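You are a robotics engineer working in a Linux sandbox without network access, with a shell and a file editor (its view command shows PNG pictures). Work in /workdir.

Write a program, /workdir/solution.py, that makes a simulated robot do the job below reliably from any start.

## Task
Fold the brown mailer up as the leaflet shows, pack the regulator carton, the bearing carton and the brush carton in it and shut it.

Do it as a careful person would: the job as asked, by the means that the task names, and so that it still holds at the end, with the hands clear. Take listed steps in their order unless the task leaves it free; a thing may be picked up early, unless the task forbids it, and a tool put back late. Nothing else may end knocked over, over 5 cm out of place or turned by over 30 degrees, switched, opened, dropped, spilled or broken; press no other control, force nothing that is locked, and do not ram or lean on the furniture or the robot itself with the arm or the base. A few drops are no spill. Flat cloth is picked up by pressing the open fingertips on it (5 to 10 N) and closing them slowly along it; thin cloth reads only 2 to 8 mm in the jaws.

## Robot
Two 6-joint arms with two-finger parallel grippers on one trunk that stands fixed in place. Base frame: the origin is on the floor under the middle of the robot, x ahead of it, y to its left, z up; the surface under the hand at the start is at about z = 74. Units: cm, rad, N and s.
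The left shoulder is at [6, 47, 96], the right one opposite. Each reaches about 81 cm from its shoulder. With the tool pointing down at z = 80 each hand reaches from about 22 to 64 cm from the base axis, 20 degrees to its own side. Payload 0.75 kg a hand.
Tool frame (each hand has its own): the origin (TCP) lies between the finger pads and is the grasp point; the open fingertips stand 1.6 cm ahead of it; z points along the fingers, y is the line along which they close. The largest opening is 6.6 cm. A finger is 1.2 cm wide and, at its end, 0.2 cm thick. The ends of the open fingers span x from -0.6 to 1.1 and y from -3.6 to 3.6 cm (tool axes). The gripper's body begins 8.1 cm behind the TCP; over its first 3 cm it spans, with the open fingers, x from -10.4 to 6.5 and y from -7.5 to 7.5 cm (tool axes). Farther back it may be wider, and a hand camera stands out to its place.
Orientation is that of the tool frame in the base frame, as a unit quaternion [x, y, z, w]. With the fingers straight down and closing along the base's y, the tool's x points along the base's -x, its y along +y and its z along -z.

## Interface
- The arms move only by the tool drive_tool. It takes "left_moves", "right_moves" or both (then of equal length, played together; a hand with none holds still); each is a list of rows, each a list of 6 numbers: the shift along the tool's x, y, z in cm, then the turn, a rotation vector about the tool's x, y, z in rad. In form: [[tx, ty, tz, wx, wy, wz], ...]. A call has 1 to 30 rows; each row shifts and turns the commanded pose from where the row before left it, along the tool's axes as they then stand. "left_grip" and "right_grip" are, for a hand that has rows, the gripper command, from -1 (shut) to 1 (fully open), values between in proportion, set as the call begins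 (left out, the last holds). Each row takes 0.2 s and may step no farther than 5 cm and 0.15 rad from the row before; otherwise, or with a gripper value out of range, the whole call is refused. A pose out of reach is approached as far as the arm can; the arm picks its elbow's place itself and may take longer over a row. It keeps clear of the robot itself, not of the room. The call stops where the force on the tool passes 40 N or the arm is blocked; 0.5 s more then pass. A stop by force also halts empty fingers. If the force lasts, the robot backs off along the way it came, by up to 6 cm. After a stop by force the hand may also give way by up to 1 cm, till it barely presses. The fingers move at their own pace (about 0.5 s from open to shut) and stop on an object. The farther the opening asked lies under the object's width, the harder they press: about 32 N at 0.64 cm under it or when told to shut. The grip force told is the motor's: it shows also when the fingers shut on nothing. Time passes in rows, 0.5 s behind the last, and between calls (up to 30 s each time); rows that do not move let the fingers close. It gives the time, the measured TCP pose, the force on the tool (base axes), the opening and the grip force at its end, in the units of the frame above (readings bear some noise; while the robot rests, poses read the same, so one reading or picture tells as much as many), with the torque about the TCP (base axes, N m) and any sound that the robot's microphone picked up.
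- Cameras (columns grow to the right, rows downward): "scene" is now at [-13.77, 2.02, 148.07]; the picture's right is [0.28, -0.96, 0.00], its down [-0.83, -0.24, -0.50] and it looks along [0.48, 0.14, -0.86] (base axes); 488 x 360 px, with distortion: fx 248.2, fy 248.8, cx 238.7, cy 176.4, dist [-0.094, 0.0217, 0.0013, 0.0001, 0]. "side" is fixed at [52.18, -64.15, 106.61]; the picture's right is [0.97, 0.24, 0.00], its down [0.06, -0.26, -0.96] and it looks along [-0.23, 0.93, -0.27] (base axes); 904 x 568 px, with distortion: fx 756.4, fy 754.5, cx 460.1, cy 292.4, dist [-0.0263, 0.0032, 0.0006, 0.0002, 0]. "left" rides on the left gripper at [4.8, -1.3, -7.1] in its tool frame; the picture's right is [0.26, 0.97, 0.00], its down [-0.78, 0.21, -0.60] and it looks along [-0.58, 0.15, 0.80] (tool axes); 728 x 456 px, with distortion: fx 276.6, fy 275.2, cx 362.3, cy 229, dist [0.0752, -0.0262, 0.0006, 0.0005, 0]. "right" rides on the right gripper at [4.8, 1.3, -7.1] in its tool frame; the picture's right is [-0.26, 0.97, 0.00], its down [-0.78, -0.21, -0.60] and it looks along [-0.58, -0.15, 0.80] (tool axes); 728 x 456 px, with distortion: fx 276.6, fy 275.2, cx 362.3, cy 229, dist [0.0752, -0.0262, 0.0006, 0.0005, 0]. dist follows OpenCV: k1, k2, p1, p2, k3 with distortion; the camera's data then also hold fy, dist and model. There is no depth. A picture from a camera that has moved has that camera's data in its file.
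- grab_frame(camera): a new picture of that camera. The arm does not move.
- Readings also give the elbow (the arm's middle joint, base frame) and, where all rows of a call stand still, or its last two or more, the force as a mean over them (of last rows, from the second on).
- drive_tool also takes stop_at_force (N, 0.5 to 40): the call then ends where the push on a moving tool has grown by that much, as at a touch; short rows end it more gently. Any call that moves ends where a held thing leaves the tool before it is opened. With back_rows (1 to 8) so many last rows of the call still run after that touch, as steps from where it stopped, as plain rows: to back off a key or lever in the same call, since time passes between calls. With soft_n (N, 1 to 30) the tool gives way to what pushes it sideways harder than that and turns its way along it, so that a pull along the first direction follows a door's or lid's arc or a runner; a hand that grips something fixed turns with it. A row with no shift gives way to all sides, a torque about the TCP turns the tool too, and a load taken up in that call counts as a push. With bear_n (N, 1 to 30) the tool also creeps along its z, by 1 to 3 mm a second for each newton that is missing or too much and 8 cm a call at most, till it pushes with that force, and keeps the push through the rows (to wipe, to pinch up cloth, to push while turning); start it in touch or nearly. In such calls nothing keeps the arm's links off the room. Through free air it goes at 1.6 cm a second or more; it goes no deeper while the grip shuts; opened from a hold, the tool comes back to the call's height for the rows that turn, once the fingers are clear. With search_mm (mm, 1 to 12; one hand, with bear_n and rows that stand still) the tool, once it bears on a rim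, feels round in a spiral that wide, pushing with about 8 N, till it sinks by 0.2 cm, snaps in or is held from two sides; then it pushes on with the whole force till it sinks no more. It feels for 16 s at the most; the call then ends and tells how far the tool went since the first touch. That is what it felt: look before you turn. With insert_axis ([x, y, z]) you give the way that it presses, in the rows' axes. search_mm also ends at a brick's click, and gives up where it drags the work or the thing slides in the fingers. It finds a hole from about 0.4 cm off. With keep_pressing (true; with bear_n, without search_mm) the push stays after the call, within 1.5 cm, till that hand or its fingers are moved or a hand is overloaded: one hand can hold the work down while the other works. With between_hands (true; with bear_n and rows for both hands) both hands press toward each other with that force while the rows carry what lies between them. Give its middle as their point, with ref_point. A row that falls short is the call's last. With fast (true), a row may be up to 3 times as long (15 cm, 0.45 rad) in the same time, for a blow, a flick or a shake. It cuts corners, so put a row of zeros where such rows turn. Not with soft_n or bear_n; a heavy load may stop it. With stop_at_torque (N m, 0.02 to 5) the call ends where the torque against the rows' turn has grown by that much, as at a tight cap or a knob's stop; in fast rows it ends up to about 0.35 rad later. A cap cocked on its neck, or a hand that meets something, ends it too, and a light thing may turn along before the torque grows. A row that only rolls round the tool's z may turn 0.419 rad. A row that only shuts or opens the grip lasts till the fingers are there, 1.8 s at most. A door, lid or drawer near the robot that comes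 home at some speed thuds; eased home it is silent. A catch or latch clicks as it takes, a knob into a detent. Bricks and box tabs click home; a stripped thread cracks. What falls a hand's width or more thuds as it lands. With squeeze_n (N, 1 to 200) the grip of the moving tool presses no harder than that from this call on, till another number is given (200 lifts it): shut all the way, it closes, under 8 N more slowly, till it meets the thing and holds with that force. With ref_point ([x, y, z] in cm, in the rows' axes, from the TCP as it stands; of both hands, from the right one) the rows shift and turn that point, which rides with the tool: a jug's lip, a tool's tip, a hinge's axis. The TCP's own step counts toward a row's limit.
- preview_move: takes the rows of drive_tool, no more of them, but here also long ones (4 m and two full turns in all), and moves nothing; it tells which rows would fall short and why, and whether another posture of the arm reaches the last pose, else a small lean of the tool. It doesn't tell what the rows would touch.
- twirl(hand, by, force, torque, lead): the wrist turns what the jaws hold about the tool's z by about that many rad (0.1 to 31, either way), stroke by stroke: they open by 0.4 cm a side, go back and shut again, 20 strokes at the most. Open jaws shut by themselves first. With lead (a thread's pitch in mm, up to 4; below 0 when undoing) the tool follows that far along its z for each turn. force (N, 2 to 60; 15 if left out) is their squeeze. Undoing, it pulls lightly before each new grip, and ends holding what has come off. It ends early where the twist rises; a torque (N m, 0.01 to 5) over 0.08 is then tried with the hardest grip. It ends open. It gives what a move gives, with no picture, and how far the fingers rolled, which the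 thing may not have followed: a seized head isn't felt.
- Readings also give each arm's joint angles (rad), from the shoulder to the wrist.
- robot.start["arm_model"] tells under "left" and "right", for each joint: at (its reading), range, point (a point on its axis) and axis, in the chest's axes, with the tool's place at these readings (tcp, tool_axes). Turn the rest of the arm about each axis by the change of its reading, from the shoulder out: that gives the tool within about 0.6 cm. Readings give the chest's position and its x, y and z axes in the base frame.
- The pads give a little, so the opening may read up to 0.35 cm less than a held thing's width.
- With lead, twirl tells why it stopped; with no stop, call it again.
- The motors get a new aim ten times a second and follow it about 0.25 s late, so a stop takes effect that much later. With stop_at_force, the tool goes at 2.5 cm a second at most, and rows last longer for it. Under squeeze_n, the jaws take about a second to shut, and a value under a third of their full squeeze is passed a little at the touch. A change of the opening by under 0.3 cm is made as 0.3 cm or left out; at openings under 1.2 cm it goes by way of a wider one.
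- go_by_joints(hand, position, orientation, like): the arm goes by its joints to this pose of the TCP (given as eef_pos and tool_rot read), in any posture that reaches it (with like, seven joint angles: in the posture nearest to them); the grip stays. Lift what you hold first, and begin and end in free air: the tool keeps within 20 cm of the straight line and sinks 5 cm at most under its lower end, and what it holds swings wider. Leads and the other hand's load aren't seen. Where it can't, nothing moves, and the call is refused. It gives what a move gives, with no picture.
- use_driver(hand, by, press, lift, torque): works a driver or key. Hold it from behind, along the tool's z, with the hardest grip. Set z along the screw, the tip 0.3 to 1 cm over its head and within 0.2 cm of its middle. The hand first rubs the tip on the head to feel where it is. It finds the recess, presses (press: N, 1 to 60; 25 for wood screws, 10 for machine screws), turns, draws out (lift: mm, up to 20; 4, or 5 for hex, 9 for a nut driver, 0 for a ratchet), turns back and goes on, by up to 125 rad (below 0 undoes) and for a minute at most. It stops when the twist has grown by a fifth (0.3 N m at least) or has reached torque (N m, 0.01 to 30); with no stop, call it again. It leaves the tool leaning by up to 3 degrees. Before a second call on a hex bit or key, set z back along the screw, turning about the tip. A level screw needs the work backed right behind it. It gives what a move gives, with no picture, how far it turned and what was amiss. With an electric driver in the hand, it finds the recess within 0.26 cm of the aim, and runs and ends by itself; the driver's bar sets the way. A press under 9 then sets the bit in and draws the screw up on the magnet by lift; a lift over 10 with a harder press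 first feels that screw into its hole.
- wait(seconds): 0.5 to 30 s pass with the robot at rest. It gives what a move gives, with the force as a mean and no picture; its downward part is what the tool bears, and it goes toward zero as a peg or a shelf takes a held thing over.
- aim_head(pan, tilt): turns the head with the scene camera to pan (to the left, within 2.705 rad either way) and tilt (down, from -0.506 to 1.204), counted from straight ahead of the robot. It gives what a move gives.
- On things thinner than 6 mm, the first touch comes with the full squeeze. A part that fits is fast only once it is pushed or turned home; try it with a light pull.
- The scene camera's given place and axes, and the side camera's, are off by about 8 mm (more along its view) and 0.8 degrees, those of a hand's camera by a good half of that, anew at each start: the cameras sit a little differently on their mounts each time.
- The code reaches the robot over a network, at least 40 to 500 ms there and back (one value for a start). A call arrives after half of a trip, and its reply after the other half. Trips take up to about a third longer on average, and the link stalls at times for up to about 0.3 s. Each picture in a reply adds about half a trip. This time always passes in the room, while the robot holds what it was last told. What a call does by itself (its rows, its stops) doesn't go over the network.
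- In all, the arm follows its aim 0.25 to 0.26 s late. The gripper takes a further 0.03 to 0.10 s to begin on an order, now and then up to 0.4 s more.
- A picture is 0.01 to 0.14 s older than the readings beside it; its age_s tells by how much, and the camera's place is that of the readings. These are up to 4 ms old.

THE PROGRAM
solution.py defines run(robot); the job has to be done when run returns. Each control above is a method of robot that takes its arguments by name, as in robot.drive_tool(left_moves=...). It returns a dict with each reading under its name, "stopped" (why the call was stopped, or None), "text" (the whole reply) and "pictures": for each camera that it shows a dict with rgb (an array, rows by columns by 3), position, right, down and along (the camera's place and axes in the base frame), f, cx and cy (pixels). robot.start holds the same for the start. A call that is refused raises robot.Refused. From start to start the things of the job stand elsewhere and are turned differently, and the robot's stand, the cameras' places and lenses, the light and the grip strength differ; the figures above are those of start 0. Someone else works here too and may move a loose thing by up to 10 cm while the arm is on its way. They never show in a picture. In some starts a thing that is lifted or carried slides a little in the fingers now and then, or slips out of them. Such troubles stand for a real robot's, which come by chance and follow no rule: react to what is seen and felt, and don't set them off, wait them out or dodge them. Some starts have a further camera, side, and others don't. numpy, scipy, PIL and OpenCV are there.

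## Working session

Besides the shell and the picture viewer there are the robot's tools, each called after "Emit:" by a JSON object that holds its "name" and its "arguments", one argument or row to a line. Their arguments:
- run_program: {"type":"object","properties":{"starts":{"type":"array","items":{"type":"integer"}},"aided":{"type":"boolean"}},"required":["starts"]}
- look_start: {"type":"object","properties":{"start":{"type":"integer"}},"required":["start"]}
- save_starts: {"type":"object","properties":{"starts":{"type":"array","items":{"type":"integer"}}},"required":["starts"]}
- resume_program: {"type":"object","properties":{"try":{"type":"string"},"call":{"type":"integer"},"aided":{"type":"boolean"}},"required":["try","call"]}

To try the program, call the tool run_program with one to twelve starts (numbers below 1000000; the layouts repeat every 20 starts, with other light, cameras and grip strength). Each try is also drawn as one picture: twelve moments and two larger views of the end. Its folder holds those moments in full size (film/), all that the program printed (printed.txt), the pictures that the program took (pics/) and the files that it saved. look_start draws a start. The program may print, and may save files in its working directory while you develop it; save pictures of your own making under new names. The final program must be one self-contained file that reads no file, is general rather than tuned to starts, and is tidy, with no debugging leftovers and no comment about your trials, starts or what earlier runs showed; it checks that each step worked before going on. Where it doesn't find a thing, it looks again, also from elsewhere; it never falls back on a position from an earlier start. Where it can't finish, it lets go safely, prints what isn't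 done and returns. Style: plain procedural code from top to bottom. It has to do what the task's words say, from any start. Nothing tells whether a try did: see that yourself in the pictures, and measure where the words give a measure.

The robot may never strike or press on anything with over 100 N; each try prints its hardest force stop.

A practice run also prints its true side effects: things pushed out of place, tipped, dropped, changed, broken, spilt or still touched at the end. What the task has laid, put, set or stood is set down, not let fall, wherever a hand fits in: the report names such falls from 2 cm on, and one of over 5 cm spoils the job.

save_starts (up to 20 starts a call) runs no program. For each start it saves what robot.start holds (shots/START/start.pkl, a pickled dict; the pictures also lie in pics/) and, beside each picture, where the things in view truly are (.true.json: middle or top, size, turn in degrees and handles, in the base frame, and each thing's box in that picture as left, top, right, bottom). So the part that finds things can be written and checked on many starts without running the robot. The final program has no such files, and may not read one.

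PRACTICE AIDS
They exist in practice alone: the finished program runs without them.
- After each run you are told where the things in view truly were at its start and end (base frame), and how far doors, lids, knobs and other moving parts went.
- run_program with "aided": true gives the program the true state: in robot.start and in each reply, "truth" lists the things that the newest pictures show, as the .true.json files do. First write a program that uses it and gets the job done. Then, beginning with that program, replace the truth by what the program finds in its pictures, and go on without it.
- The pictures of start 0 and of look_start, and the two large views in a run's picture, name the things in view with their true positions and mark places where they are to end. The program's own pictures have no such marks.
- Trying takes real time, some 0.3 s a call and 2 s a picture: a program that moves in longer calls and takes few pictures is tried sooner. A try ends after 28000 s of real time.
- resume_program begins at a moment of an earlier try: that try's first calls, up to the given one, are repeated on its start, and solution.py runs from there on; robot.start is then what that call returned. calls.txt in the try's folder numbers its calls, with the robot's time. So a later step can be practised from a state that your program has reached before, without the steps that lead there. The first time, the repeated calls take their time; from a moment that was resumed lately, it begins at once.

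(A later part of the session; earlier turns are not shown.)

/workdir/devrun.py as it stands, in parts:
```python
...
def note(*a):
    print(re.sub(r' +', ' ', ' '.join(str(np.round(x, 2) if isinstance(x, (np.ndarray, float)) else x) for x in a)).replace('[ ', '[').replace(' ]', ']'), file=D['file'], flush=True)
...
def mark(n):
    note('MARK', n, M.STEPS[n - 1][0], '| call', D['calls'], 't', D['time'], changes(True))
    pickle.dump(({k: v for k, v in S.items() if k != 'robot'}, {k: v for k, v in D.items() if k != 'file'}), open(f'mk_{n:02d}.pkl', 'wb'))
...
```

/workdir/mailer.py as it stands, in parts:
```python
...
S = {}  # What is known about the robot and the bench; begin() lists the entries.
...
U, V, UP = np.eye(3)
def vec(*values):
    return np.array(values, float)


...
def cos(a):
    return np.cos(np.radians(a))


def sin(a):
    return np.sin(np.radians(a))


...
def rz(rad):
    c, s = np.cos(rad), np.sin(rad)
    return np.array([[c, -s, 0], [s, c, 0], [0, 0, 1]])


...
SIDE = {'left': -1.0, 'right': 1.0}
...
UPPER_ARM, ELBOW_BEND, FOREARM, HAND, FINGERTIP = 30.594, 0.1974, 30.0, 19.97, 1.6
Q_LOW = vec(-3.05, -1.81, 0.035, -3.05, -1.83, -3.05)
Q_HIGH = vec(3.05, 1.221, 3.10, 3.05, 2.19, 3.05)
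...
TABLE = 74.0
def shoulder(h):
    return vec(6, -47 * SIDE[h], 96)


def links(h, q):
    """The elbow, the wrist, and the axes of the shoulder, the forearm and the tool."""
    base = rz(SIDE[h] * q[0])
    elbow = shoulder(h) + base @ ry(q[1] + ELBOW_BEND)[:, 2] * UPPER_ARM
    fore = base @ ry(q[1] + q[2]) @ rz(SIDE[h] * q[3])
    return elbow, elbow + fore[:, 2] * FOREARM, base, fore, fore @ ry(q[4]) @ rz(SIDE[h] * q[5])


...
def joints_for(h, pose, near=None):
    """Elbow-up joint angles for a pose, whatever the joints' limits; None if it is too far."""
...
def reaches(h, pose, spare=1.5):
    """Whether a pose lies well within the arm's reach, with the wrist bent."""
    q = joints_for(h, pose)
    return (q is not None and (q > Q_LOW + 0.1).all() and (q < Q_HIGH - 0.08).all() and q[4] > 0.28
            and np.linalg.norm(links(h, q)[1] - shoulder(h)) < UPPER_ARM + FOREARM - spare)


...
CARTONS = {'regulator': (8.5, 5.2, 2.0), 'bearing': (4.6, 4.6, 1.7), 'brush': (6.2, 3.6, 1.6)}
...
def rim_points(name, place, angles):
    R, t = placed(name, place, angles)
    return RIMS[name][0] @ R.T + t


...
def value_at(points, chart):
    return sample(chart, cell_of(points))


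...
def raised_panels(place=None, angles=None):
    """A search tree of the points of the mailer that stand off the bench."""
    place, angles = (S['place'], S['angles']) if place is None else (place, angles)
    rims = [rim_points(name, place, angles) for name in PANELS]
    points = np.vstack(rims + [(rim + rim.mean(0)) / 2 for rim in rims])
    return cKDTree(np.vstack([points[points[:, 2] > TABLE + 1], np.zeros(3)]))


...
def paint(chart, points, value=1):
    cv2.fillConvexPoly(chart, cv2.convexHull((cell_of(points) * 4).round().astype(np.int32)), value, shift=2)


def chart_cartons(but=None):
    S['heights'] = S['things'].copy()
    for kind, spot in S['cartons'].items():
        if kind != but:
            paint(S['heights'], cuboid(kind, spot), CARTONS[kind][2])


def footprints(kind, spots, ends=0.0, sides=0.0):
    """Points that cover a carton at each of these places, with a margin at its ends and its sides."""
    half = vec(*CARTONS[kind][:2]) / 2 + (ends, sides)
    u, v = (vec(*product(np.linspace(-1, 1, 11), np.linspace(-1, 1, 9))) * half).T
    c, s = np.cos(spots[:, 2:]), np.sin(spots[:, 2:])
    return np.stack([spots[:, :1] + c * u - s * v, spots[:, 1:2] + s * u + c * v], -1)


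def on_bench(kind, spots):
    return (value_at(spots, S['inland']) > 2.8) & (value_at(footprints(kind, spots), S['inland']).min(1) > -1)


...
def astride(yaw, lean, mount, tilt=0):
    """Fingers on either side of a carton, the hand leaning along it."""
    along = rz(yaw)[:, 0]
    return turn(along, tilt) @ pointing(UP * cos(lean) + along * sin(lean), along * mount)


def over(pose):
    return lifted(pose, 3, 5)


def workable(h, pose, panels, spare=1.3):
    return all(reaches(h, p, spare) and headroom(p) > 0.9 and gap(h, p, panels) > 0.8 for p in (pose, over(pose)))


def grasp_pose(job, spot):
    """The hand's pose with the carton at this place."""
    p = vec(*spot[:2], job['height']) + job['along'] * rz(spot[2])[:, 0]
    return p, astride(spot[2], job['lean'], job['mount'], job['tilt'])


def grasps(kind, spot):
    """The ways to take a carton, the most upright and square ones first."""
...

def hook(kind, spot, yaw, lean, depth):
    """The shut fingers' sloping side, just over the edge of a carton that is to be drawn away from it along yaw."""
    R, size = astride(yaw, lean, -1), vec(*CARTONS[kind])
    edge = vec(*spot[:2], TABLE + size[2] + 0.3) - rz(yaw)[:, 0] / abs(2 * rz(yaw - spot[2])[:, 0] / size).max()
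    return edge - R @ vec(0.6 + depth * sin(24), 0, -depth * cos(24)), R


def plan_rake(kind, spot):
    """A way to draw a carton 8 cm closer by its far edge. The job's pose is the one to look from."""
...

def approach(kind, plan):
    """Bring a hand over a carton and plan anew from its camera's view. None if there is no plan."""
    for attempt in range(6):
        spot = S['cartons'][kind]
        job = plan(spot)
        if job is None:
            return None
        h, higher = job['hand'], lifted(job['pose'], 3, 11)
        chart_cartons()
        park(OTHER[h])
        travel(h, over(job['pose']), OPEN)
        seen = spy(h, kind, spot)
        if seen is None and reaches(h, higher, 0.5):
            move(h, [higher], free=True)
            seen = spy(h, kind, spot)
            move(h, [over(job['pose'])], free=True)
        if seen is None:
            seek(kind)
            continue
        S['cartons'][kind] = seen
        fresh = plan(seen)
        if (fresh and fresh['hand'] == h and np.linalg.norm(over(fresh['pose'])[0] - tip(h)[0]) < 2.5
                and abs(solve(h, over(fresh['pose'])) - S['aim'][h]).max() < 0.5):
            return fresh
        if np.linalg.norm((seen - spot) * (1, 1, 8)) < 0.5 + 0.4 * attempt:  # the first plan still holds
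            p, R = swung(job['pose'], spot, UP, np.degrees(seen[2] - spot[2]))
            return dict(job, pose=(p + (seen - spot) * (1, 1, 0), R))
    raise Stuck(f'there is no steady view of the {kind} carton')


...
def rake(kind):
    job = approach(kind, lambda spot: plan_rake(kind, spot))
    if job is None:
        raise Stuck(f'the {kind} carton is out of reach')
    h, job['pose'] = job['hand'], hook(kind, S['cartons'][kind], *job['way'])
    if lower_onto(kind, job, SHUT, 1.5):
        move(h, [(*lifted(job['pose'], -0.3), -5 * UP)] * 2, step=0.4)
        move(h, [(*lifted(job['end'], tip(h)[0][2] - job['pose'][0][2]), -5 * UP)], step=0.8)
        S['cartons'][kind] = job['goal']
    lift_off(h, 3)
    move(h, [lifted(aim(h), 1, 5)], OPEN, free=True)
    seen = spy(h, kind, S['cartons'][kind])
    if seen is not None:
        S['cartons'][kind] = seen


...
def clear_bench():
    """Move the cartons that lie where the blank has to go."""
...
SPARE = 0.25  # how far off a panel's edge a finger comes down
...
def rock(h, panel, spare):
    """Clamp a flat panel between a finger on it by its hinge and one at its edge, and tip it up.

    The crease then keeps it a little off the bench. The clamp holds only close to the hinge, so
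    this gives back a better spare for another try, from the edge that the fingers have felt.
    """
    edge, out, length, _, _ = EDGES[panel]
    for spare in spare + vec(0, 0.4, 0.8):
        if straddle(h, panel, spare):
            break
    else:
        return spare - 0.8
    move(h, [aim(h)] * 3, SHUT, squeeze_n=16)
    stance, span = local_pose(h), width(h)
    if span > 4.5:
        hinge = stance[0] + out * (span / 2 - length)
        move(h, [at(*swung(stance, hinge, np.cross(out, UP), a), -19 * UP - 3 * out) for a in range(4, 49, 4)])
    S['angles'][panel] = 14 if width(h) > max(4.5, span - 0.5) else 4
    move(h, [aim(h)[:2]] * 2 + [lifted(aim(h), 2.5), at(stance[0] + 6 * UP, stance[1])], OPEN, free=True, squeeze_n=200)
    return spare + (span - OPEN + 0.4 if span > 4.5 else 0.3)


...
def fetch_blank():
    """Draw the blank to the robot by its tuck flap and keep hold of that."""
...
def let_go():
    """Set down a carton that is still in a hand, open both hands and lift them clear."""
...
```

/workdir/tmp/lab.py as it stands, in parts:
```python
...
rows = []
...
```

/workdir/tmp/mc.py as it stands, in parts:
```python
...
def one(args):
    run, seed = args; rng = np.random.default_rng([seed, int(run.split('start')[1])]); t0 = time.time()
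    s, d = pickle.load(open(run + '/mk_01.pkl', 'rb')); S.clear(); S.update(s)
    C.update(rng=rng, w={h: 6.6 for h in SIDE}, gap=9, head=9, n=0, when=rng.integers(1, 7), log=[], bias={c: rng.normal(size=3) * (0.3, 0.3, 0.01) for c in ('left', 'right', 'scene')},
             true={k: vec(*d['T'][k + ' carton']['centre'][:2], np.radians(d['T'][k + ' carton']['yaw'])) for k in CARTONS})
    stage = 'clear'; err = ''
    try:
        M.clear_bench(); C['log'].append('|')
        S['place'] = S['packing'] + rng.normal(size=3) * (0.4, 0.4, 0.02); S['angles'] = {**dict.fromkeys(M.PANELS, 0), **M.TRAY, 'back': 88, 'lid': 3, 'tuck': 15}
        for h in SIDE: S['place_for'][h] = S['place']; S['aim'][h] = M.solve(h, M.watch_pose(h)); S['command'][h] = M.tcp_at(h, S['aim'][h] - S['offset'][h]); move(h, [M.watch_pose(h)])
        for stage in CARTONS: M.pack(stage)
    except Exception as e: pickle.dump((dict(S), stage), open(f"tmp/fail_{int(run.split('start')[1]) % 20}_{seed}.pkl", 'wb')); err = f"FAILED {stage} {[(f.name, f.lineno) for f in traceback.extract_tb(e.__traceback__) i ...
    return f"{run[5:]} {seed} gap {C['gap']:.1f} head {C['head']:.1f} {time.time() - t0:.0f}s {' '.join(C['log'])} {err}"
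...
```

View /workdir/tmp/a.png

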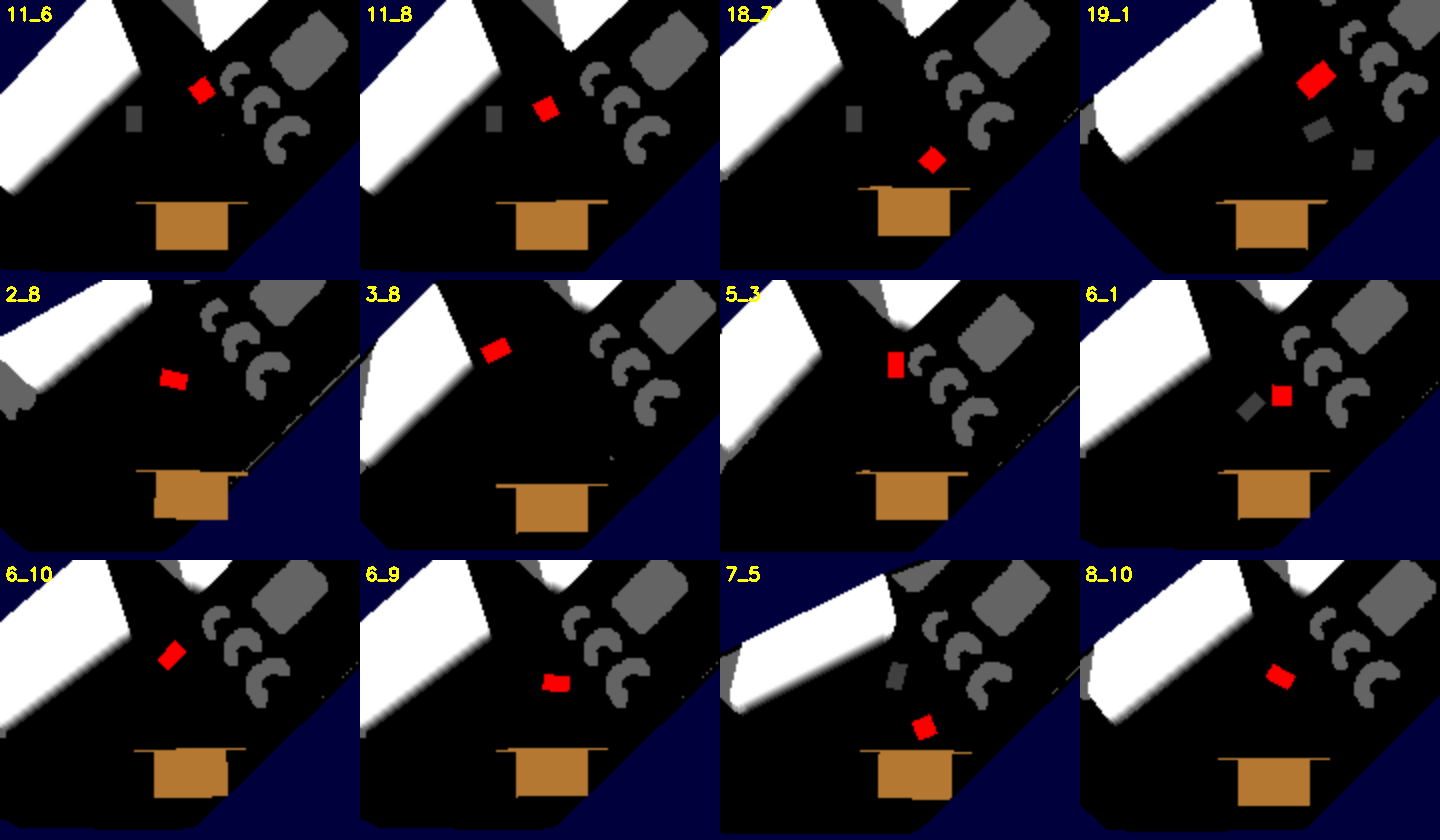

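```bash
cd /workdir; for f in $(grep -l " rake:" runs/0[678]*/log.txt); do echo "== $f"; grep -E " rake:" $f | cut -c1-150 | head -14; done 2>/dev/null | head -130
```

```text
== runs/069_start8/log.txt
432 rake:1108 l [-3.3 29.3 5.] e [-0.1 -0.2 -0.1] F [-4 -6 1] w 0.0 bru[65.2, 12.1, 74.8]-117/0 
433 rake:1108 l [-3.1 29.7 3.6] e [0.1 0.1 0.] F [-3 -5 2] w 0.0 
434 rake:1108 l [-3. 29.8 3.] e [0.2 0.2 0.4] F [1 1 1] w 0.0 
435 rake:1109 l [-8.3 22.7 0.6] e [-0.3 -0.4 -1.2] F [5 6 2] w 0.0 
436 rake:1110 l [-8.4 22.5 3.6] e [-0.4 -0.6 -1.2] F [0 1 -3] w 0.0 
437 rake:1111 l [-9.4 21.3 10.] e [-0.1 0. -0.2] F [4 4 -2] w 6.59 
 view 51 rake:1112 left brush 0.7 [65.19 12.19 242.91] true ([65.2, 12.1, 74.8], -117.0)
441 rake:1108 l [-10. 32.7 5.3] e [-0.1 0.1 0.2] F [-4 -8 1] w 0.0 
442 rake:1108 l [-10. 32.8 3.6] e [-0.1 0.2 -0.] F [1 0 1] w 0.0 
443 rake:1108 l [-10. 32.6 2.5] e [-0. -0.1 -0.1] F [-2 -2 1] w 0.0 
444 rake:1109 l [-14. 25.3 0.5] e [-0.1 -0.5 -1.3] F [3 7 -1] w 0.0 bru[63.0, 13.3, 75.8]-118/90 
445 rake:1110 l [-13.9 25.5 4.4] e [0.1 -0.3 -0.4] F [1 0 -2] w 0.0 
446 rake:1111 l [-14.8 24.1 10.3] e [0.1 -0.1 -0.2] F [2 5 -1] w 6.57 
 view 53 rake:1112 left brush 0.27 [63.89 12.88 62.04] true ([63.0, 13.3, 75.8], -118.0)
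== runs/070_start0/log.txt
424 rake:1124 l [-1.9 25.3 2.1] e [0.1 0.2 0.5] F [-6 -7 16] w 0.0 
425 rake:1125 l [-1.9 25.3 2.1] e [0. -0. 0.] F [-5 -4 11] w 0.0 
426 rake:1128 l [-6.8 19.1 2.] e [0.3 0.1 -0.1] F [6 7 4] w 0.0 bru[51.7, 9.7, 74.8]-143/0 
427 rake:1130 l [-6.9 18.9 4.3] e [-0.1 -0.2 -0.7] F [-1 -1 -2] w 0.0 
428 rake:1131 l [-8. 17.8 10.4] e [-0. 0. -0.3] F [3 5 -2] w 6.61 
 view 56 rake:1132 left brush 0.77 [51.47 9.86 216.45] true ([51.7, 9.8, 74.8], -143.0)
== runs/070_start8/log.txt
411 rake:1124 l [-2. 30.4 2.4] e [0.3 0.2 0.8] F [-3 -5 15] w 0.0 
412 rake:1125 l [-2. 30.4 2.4] e [0. 0. 0.] F [0 1 13] w 0.0 
413 rake:1128 l [-7.2 23.8 2.3] e [-0.1 0. -0.1] F [5 7 6] w 0.0 bru[55.7, 10.5, 74.8]-119/0 
414 rake:1130 l [-7.7 23.2 3.9] e [-0.5 -0.6 -1.4] F [3 4 -2] w 0.0 
415 rake:1131 l [-8.9 21.6 10.2] e [-0.1 0.1 -0.3] F [3 3 -2] w 6.57 
 view 54 rake:1132 left brush 0.73 [55.66 10.5 240.64] true ([55.6, 10.5, 74.8], -119.0)
== runs/071_start14/log.txt
389 rake:1136 r [9. 29.3 2.2] e [-0.1 0.4 0.6] F [1 -1 13] w 0.0 
390 rake:1137 r [9. 29.3 2.2] e [-0. 0. 0.] F [1 0 10] w 0.0 
391 rake:1140 r [13.4 22.4 2.1] e [-0.5 -0. -0.1] F [-6 7 4] w 0.0 bru[54.3, -12.4, 74.8]-43/0 
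392 rake:1142 r [13.1 22.1 4.6] e [-0.3 -0.4 -0.6] F [0 0 -2] w 0.0 
393 rake:1143 r [14.7 21. 10.6] e [0.2 -0.1 -0.2] F [-4 4 -2] w 6.6 
 view 55 rake:1144 right brush 0.72 [54.4 -12.43 316.42] true ([54.3, -12.5, 74.8], -43.0)
== runs/073_start20/log.txt
463 rake:1136 l [-2.5 25.2 2.1] e [0.1 0.3 0.5] F [-6 -7 14] w 0.0 
464 rake:1137 l [-2.5 25.2 2.1] e [0. 0. 0.] F [-5 -5 12] w 0.0 
465 rake:1140 l [-7.3 18.8 2.] e [0.4 0.1 -0.1] F [5 6 5] w 0.0 bru[51.6, 9.6, 74.8]-144/0 
466 rake:1142 l [-7.1 18.6 4.3] e [0.2 -0.1 -0.7] F [0 0 -2] w 0.0 
467 rake:1143 l [-8.1 17.2 10.4] e [0.3 -0.2 -0.3] F [3 5 -2] w 6.6 
 view 58 rake:1144 left brush 0.76 [51.43 9.49 216.44] true ([51.6, 9.6, 74.8], -144.0)
== runs/073_start39/log.txt
318 rake:1136 r [16.5 33.2 2.7] e [-0.2 0.3 0.7] F [2 -6 11] w 0.0 
319 rake:1137 r [16.5 33.2 2.7] e [-0. 0. -0.] F [1 -5 9] w 0.0 
320 rake:1140 r [22.3 26.5 1.7] e [0.1 -0.5 -0.9] F [-1 3 0] w 0.0 reg[62.0, -18.8, 76.7]-50/52 
321 rake:1142 r [22.8 26.3 4.1] e [0.5 -0.2 -0.6] F [-1 2 -3] w 0.0 reg[63.4, -17.6, 75.0]-50/0 
322 rake:1143 r [23.8 24.8 10.2] e [0.1 -0.1 -0.] F [-2 5 -2] w 6.61 
 view 44 rake:1144 right regulator 0.84 [63.2 -17.57 310.32] true ([63.4, -17.6, 75.0], -50.0)
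331 rake:1136 r [19.1 30.6 2.4] e [-0.1 0.1 0.4] F [0 -2 15] w 0.0 
332 rake:1137 r [19.1 30.6 2.5] e [-0. -0. 0.] F [1 -3 7] w 0.0 
333 rake:1140 r [23.1 22.7 0.8] e [0.3 -0.6 -1.6] F [-2 6 -2] w 0.0 reg[61.3, -18.5, 75.0]-45/0 
334 rake:1142 r [22.9 22.7 3.5] e [-0.2 -0. -0.4] F [0 2 -3] w 0.0 
335 rake:1143 r [23.6 21.7 9.4] e [0.1 -0.2 -0.4] F [-2 6 -2] w 6.55 
 view 47 rake:1144 right regulator 0.82 [61.07 -18.48 314.98] true ([61.3, -18.5, 75.0], -45.0)
== runs/076_start100/log.txt
480 rake:1143 l [-2.1 24.9 2.] e [0.1 0.1 0.4] F [-4 -4 11] w 0.0 
481 rake:1144 l [-2.1 24.9 2.] e [0. 0. 0.] F [-4 -4 7] w 0.0 
482 rake:1147 l [-7.8 18.1 0.3] e [-0.6 -0.5 -1.7] F [4 6 -2] w 0.0 bru[54.6, 8.3, 75.8]-143/90 
483 rake:1149 l [-7.8 17.9 2.9] e [0. -0.2 -0.4] F [2 3 -3] w 0.0 
484 rake:1150 l [-8.7 16.9 9.] e [0.2 0. -0.1] F [4 5 -2] w 6.61 
 view 58 rake:1151 left brush 0.37 [54.73 8.12 37.07] true ([54.6, 8.3, 75.8], -143.0)
== runs/083_start100/log.txt
480 rake:1152 l [-0.5 26.9 1.3] e [-0. 0.1 0.1] F [0 1 8] w 0.0 
481 rake:1153 l [-5.5 20.7 1.2] e [0.1 0.1 0.] F [6 8 6] w 0.0 bru[51.7, 10.0, 74.8]-146/0 
482 rake:1155 l [-5.9 20.1 3.] e [-0.4 -0.6 -1.2] F [4 5 -2] w 0.0 bru[51.3, 10.2, 74.8]-146/0 
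483 rake:1156 l [-7.2 18.7 9.3] e [-0.2 -0.2 -0.3] F [4 4 -1] w 6.61 
 view 58 rake:1157 left brush 0.46 [51.14 10.28 214.2] true ([51.3, 10.2, 74.8], -146.0)
== runs/084_start120/log.txt
410 rake:1156 l [-0.7 26.7 1.4] e [0. -0. 0.1] F [-2 -1 9] w 0.0 
411 rake:1157 l [-5.8 20.6 1.2] e [0. 0. 0.] F [6 7 6] w 0.0 bru[51.7, 10.1, 74.8]-146/0 
412 rake:1159 l [-6.4 19.9 3.] e [-0.6 -0.7 -1.2] F [1 2 -2] w 0.0 bru[51.3, 10.4, 74.8]-145/0 
413 rake:1160 l [-7.2 18.8 9.5] e [-0. 0. -0.1] F [3 4 -2] w 6.61 
 view 56 rake:1161 left brush 0.75 [51.07 10.43 214.97] true ([51.3, 10.4, 74.8], -145.0)
== runs/084_start128/log.txt
414 rake:1156 l [-2.2 31.3 2.1] e [0.1 0.1 0.2] F [-3 -3 9] w 0.0 
415 rake:1157 l [-5.8 23.9 1.9] e [-0.4 0.3 -0.] F [5 7 3] w 0.0 bru[54.8, 9.0, 74.8]-119/0 
416 rake:1159 l [-6. 23.6 4.] e [-0.3 -0.3 -0.9] F [3 4 -2] w 0.0 
417 rake:1160 l [-6.9 20.8 9.5] e [0. -0.2 -0.2] F [4 4 -2] w 6.59 
 view 58 rake:1161 left brush 0.74 [54.56 8.98 241.12] true ([54.6, 9.1, 74.8], -119.0)
== runs/084_start134/log.txt
414 rake:1156 r [7.3 30.1 1.7] e [-0. 0.1 0.2] F [2 -2 10] w 0.0 
415 rake:1157 r [13.2 24.4 1.4] e [-0.4 -0.4 -0.] F [-5 7 4] w 0.0 bru[55.5, -14.1, 74.8]-43/0 
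416 rake:1159 r [13.4 23.9 3.3] e [0.3 -0.5 -1.2] F [-3 5 -2] w 0.0 
417 rake:1160 r [15.6 22.5 9.2] e [0.2 -0.2 -0.4] F [-2 5 -2] w 6.55 
 view 56 rake:1161 right brush 0.74 [55.31 -14.23 319.3] true ([55.1, -14.4, 74.8], -41.0)
== runs/084_start139/log.txt
332 rake:1156 r [14.1 35.5 2.] e [-0.1 -0. -0.1] F [2 -5 8] w 0.0 
333 rake:1157 r [19.4 29.6 1.7] e [-0.3 -0.1 -0.] F [-5 6 3] w 0.0 reg[60.0, -20.5, 75.0]-49/0 
334 rake:1159 r [19.6 29.2 3.9] e [0.2 -0.4 -0.8] F [-2 5 -3] w 0.0 
335 rake:1160 r [21.8 27.1 9.3] e [0.2 -0.2 -0.3] F [-3 5 -3] w 6.61 
 view 44 rake:1161 right regulator 0.42 [59.83 -20.48 311.1] true ([59.9, -20.6, 75.0], -49.0)
```

```bash
cd /workdir; cat > tmp/far.py <<'E'
import sys, glob, pickle, numpy as np, cv2, time
sys.path.insert(0,'/workdir')
import mailer as M
from mailer import *
from collections import Counter
from multiprocessing import Pool
cv2.setNumThreads(1)
far=lambda p: min(np.linalg.norm((p-shoulder(h))[:2]) for h in SIDE)
def reach2(h, pose, spare=1.5):
    q = joints_for(h, pose)
    return (q is not None and (q > Q_LOW + 0.1).all() and (q-S['offset'][h] < Q_HIGH - 0.05).all() and q[4] > 0.2
            and np.linalg.norm(links(h, q)[1] - shoulder(h)) < UPPER_ARM + FOREARM - spare)
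reach1=M.reaches
def endgrip(kind, spot):
    chart_cartons(but=kind); panels,(length,breadth,_)=raised_panels(),CARTONS[kind]
    for lean,skew,yaw,h in product((38,45,48,52),(0,-12,12,-22,22) if kind=='brush' else (0,-10,10) if kind=='bearing' else (0,-5,5),range(0,360,90 if length==breadth else 180),SIDE):
        job=dict(hand=h,lean=lean,mount=-1,tilt=0,height=TABLE+0.65+0.5*sin(lean),along=length/2-1.9)
        p,R=pose=grasp_pose(job,spot+UP*np.radians(yaw+skew))
        if workable(h,pose,panels,1.0): return True
    return False
def toppress(kind, spot):
    chart_cartons(but=kind); panels=raised_panels(); size=vec(*CARTONS[kind])
    for u,v,lean,h in product((0,-.5,.5,-1,1),(0,-1,1),(42,48,52),SIDE):
        point=vec(u,v,0)*(size/2-0.9); yaw=np.arctan2(*(shoulder(h)-spot)[1::-1]); R=astride(yaw,lean,-1)
        p=vec(*spot[:2],TABLE+size[2]+0.3)+rz(spot[2])@point-0.6*R[:,0]
        if not workable(h,(p,R),panels,1.0): continue
        for a in np.radians(np.arange(-90,91,15)):
            w=rz(yaw+a)[:,0]; lane=spot+np.outer((2,4,6),w)
            if (abs(point+1.7*size[2]*w@rz(spot[2]))<size/2).all() and far(lane[-1])<far(spot)-3 and workable(h,(p+6*w,astride(yaw,lean-8*np.cos(a),-1)),panels,1.0) and value_at(footprints(kind,lane,.5,.5),S['things']).max()<.5: return True
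    return False
def one(f):
    s,kind0=pickle.load(open(f,'rb')); rng=np.random.default_rng(len(f)); out=[]
    while len(out)<24:
        S.clear(); S.update(s); S['cartons']={}; kind=rng.choice(['brush','brush','bearing','regulator'])
        spot=vec(rng.uniform(56,72),rng.uniform(-15,14),rng.uniform(-3.14,3.14))
        if not 69.5<far(spot)<76.5 or value_at(footprints(kind,spot[None],1.5,1.5),S['things']).max()>.5: continue
        r=[]
        for M.reaches in (reach1,reach2): r+=[bool(next(grasps(kind,spot),None) or plan_rake(kind,spot)),endgrip(kind,spot),toppress(kind,spot)]
        out.append((far(spot),*r))
    return out
if __name__=='__main__':
    with Pool(2) as p: rows=np.vstack(p.map(one,[f for f in sorted(glob.glob('tmp/fail_*.pkl'))]))
    print('d n | hook +end +top both | relaxed: hook +end +top both')
    for d in np.arange(69.5,76.5):
        r=rows[(rows[:,0]>=d)&(rows[:,0]<d+1),1:]>0
        print(d+.5,len(r),*[np.round([r[:,k].mean(),(r[:,k]|r[:,k+1]).mean(),(r[:,k]|r[:,k+2]).mean(),r[:,k:k+3].any(1).mean()],2) for k in (0,3)])
E
time OMP_NUM_THREADS=1 python tmp/far.py; grep -hE "(bru|bea|reg)\[" runs/084_start127/log.txt runs/084_start128/log.txt runs/084_start135/log.txt | grep -vE " (put|pick|rake|pack):" | cut -c1-170 | head -20
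```

```text
d n | hook +end +top both | relaxed: hook +end +top both
70.0 63 [0.98 0.98 0.98 0.98] [0.98 0.98 0.98 0.98]
71.0 52 [0.63 0.73 1.   1.  ] [0.92 0.92 1.   1.  ]
72.0 54 [0.07 0.5  0.63 0.74] [0.33 0.59 1.   1.  ]
73.0 50 [0.   0.36 0.24 0.5 ] [0.   0.36 0.92 0.92]
74.0 31 [0.   0.03 0.   0.03] [0.   0.13 0.65 0.65]
75.0 13 [0. 0. 0. 0.] [0. 0. 0. 0.]
76.0 25 [0. 0. 0. 0.] [0. 0. 0. 0.]
34 lower_onto:1104 r [18.2 -32.6 4.] e [0.1 -0.2 -0.2] F [1 1 1] w 6.59 reg[53.1, -2.7, 75.0]-120/0 
35 lower_onto:1104 r [18.1 -32.5 2.6] e [0. -0. -0.1] F [1 1 1] w 6.59 reg[54.5, -0.6, 75.0]-120/0 
59 travel:821 r [21.8 -27.1 5.1] e [-0.2 0. -0.3] F [2 2 -2] w 5.12 reg[53.1, -3.7, 79.3]-90/1 
39 travel:821 r [30.2 -22.9 5.1] e [-0.3 0.1 -0.1] F [3 5 -3] w 5.12 reg[44.4, -22.9, 79.5]-158/1 
58 travel:821 l [25.7 16.9 5.9] e [0.3 -0.2 0.7] F [-7 0 0] w 4.51 bea[60.2, 15.9, 80.1]157/1 
354 lower_onto:1104 r [24.4 13.3 4.1] e [0.2 0.2 -0.] F [-1 2 2] w 6.59 reg[45.8, -15.9, 75.0]-158/0 
368 travel:821 r [19. -2.6 5.1] e [-0. 0.4 0.4] F [3 -2 0] w 5.12 reg[32.8, -17.8, 79.6]0/7 
392 travel:821 l [-19. -2.6 5.7] e [-0. 0.4 0.3] F [0 -1 1] w 4.51 bea[31.5, 20.9, 79.9]-1/15 
428 travel:821 l [-18.8 -2.9 5.1] e [0.2 0.1 0.3] F [2 2 -2] w 3.61 bru[31.2, 20.9, 79.3]180/1 
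452 crease_tuck:1911 l [-4.5 3.3 20.1] e [0. -0.1 -0.2] F [1 0 2] w 0.19 @33.6,1.7,74.1 -91/0 bru[32.6, -1.7, 75.1]178/0 llw=-3 tf=46 
460 fold_wing:1930 r [3.4 5.5 13.2] e [0.2 0.2 -0.3] F [5 -3 2] w 0.88 bea[33.0, 5.4, 77.2]0/0 l=-1 rlw=172 
342 travel:821 r [19.1 -2.9 4.7] e [0.1 0.1 -0.1] F [2 -2 0] w 5.27 reg[33.0, -17.8, 79.0]-179/14 
357 lower_onto:1104 r [30.7 6.1 4.2] e [0.1 0. 0.] F [0 0 2] w 6.59 bea[44.3, -34.5, 74.8]-37/0 
358 lower_onto:1104 r [30.6 6.2 2.6] e [0. 0.1 -0.1] F [0 1 2] w 6.59 bea[44.8, -35.3, 74.8]-36/0 
380 travel:821 r [19. -2.9 4.5] e [0. 0.1 -0.1] F [-3 3 -1] w 4.51 bea[31.5, -17.7, 78.8]0/7 
402 travel:821 r [18.7 -2.6 5.5] e [-0.3 0.4 0.3] F [2 -3 1] w 3.51 bru[32.4, -17.3, 79.5]0/7 
456 dip_lid:1952 r [4.4 -3.2 16.7] e [-0.1 -0.3 -0.5] F [1 -1 0] w 0.19 bea[33.2, 5.1, 77.1]0/0 l=35 tf=43 
real	0m39.227s
user	1m14.837s
sys	0m0.194s
```

```bash
cd /workdir; python - <<'E'
s=open('mailer.py').read()
def rep(a,b):
    global s
    assert s.count(a)==1,a
    s=s.replace(a,b)
rep('''    """Whether a pose lies well within the arm's reach, with the wrist bent."""
    q = joints_for(h, pose)
    return (q is not None and (q > Q_LOW + 0.1).all() and (q < Q_HIGH - 0.08).all() and q[4] > 0.28
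            and np.linalg.norm(links(h, q)[1] - shoulder(h)) < UPPER_ARM + FOREARM - spare)
''','''    """Whether a pose lies within the arm's reach with so much to spare, and with the wrist bent."""
    q = joints_for(h, pose)
    high, bend = (Q_HIGH - 0.08, 0.28) if spare > 0 else (Q_HIGH + S['offset'][h] - 0.05, 0.2)
    return (q is not None and (q > Q_LOW + 0.1).all() and (q < high).all() and q[4] > bend
            and np.linalg.norm(links(h, q)[1] - shoulder(h)) < UPPER_ARM + FOREARM - spare)
''')
a=s.index('def hook(kind'); b=s.index('def approach(')
s=s[:a]+'''def homeward(h, spot):
    """The yaw from a place to an arm's shoulder."""
    return np.arctan2(*(shoulder(h) - spot)[1::-1])


def hooks(kind, spot):
    """Holds with the shut fingers' sloping side on a carton's far edge.

    Each is the hand, its yaw and lean, the fingertips' place from the middle of the top, and the stroke.
    """
    for depth, lean, aside, h in product((1.3, 0.5, -0.5), (20, 28, 35, 42, 48, 54), (0, 15, -15, 30, -30, 45, -45),
                                         SIDE):
        yaw = homeward(h, spot) + np.radians(aside)
        way = rz(yaw)[:, 0]
        edge = -way / abs(2 * way @ rz(spot[2]) / CARTONS[kind]).max()
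        yield h, yaw, lean, edge - astride(yaw, lean, -1) @ vec(0.6 + depth * sin(24), 0, -depth * cos(24)), 8 * way


def touches(kind, spot):
    """Holds with the fingertips on a carton's top, where the stroke does not tip it over."""
    half, height = vec(*CARTONS[kind]) / 2, CARTONS[kind][2]
    for room, aside, lean, u, v, h in product((0.85, 0.4), (0, 20, -20, 35, -35, 50, -50, 65, -65), (42, 48, 52),
                                              (0, -0.5, 0.5, -1, 1), (0, -1, 1), SIDE):
        yaw, point = homeward(h, spot), vec(u, v, 0) * (half - 0.9)
        way = rz(yaw + np.radians(aside))[:, 0]
        if (abs(point + 1.4 * height * way @ rz(spot[2])) < half - room).all():
            yield h, yaw, lean, rz(spot[2]) @ point - 0.6 * astride(yaw, lean, -1)[:, 0], 6 * way


def plan_rake(kind, spot):
    """A way to draw a carton closer, the surest first. The job's pose is the one to look from."""
    chart_cartons(but=kind)
    panels, top = raised_panels(), vec(*spot[:2], TABLE + CARTONS[kind][2] + 0.3)
    for (holds_of, spare), heights in product(((hooks, 1), (hooks, 0), (touches, 0)), (S['heights'], S['things'])):
        for h, yaw, lean, hold, stroke in holds_of(kind, spot):
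            R, lane = astride(yaw, lean, -1), spot + np.outer((0.4, 0.7, 1), stroke)
            view = vec(*spot[:2], TABLE + 1.5) if holds_of is hooks else top + hold
            poses = [(top + hold, R), (view, R), (top + hold + stroke, astride(yaw, lean - 8, -1))]
            if (all(workable(h, pose, panels, spare) for pose in poses) and on_bench(kind, lane).all()
                    and value_at(footprints(kind, lane, 0.5, 0.5), heights).max() < 0.5):
                return dict(hand=h, pose=poses[1], hold=top + hold - view, end=poses[2], goal=lane[-1])
    return None


'''+s[b:]
rep("""    h, job['pose'] = job['hand'], hook(kind, S['cartons'][kind], *job['way'])
""","""    h, job['pose'] = job['hand'], (job['pose'][0] + job['hold'], job['pose'][1])
""")
rep("""        return spare - 0.8
""","""        return SPARE
""")
open('mailer.py','w').write(s)
E
awk 'length>120' mailer.py
cat > tmp/far2.py <<'E'
import sys, glob, pickle, numpy as np, cv2, time
sys.path.insert(0,'/workdir')
import mailer as M
from mailer import *
from multiprocessing import Pool
cv2.setNumThreads(1)
far=lambda p: min(np.linalg.norm((p-shoulder(h))[:2]) for h in SIDE)
def one(f):
    s,kind0=pickle.load(open(f,'rb')); rng=np.random.default_rng(len(f)+int(f.split('_')[1])); out=[]
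    while len(out)<20:
        S.clear(); S.update(s); S['cartons']={}; kind=rng.choice(['brush','brush','bearing','regulator'])
        spot=vec(rng.uniform(56,72),rng.uniform(-15,14),rng.uniform(-3.14,3.14))
        if not 70.5<far(spot)<75.5 or value_at(footprints(kind,spot[None],1.5,1.5),S['things']).max()>.5: continue
        t=time.time(); d=far(spot); n=0; first=None
        while n<5 and not next(grasps(kind,spot),None):
            job=plan_rake(kind,spot)
            if first is None: first=job is not None
            if job is None: n=9; break
            spot=job['goal']; n+=1
        out.append((d,first or n==0,n<5,n if n<5 else 0,time.time()-t))
    return out
if __name__=='__main__':
    with Pool(2) as p: rows=np.vstack(p.map(one,[f for f in sorted(glob.glob('tmp/fail_*.pkl'))]))
    for d in np.arange(70.5,75.5):
        r=rows[(rows[:,0]>=d)&(rows[:,0]<d+1),1:]
        print(d+.5,len(r),r.mean(0).round(2))
    print([pickle.load(open(f,'rb'))[0]['offset'][h][1].round(3) for f in glob.glob('tmp/fail_*.pkl') for h in SIDE])
E
time OMP_NUM_THREADS=1 python tmp/far2.py
```

```text
71.0 49 [1.   1.   0.49 0.1 ]
72.0 59 [1.   0.98 1.19 0.26]
73.0 47 [1.   1.   1.06 0.25]
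74.0 47 [0.72 0.7  1.13 0.38]
75.0 38 [0.21 0.21 0.34 0.37]
[np.float64(-0.008), np.float64(0.011), np.float64(-0.004), np.float64(0.008), np.float64(-0.008), np.float64(0.011), np.float64(0.003), np.float64(-0.006), np.float64(-0.0), np.float64(-0.002), np.float64(-0.003), np.float64(-0.002), np.float64(0.002), np.float64(0.003), np.float64(-0.002), np.float64(0.006), np.float64(-0.0), np.float64(-0.002), np.float64(-0.0), np.float64(0.004), np.float64(-0.0), np.float64(-0.002), np.float64(-0.009), np.float64(0.004)]
real	0m33.255s
user	1m4.194s
sys	0m0.088s
```

```bash
cd /workdir; python - <<'E'
s=open('mailer.py').read()
def rep(a,b):
    global s
    assert s.count(a)==1,a
    s=s.replace(a,b)
rep("""    high, bend = (Q_HIGH - 0.08, 0.28) if spare > 0 else (Q_HIGH + S['offset'][h] - 0.05, 0.2)
    return (q is not None and (q > Q_LOW + 0.1).all() and (q < high).all() and q[4] > bend
""","""    margin, bend = (0.08, 0.28) if spare > 0 else (0.05, 0.2)
    return (q is not None and (q > Q_LOW + 0.1).all() and (q < Q_HIGH - margin).all() and q[4] > bend
""")
rep("< half - room).all():","< half - room)[:2].all():")
open('mailer.py','w').write(s)
E
cat > solution.py <<'E'
import sys
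sys.path.insert(0, '/workdir')
import devrun, numpy as np
import mailer as M
from mailer import S, vec, rz, CARTONS, SIDE, product
def tests():
    things, hooks, touches = S['things'].copy(), M.hooks, M.touches
    try:
        for _ in range(3):
            if M.approach('brush', lambda spot: next(M.grasps('brush', spot), None)): break
            devrun.note('TEST real brush', S['cartons']['brush']); M.rake('brush')
    except M.Stuck as e: devrun.note('TEST', e)
    for name in M.PANELS: M.paint(S['things'], M.rim_points(name, S['place'], {}), 0.6)
    M.hooks = lambda *a: ()
    for kind, asides in (('brush', (65, -65, 50, -50)), ('regulator', (0, 20, -20, 35, -35)), ('bearing', (-50, 50, -65, 65, 0)), ('brush', (0, 20, -20, 35, -35))):
        def worst(kind, spot):
            half, height = vec(*CARTONS[kind]) / 2, CARTONS[kind][2]; out = []
            for aside, u, v, h in product(asides, (0, -0.5, 0.5, -1, 1), (0, -1, 1), SIDE):
                yaw, point = M.homeward(h, spot), vec(u, v, 0) * (half - 0.9); way = rz(yaw + np.radians(aside))[:, 0]
                room = (half - abs(point + 1.4 * height * way @ rz(spot[2])))[:2].min()
                if room > 0.4: out.append((round(room, 1), len(out), (h, yaw, 48, rz(spot[2]) @ point - 0.6 * M.astride(yaw, 48, -1)[:, 0], 6 * way), (aside, u, v)))
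            for room, _, way, info in sorted(out): S['info'] = (room, *info); yield way
        M.touches = worst
        try: M.rake(kind); devrun.note('TEST', kind, S['info'])
        except M.Stuck as e: devrun.note('TEST', e)
    S['things'], M.hooks, M.touches = things, hooks, touches
    M.clear_bench(); M.fetch_blank(); devrun.mark(3); M.let_go()
def run(robot):
    devrun.run(robot, 2, tests)
E
```

```text
(no output)
```

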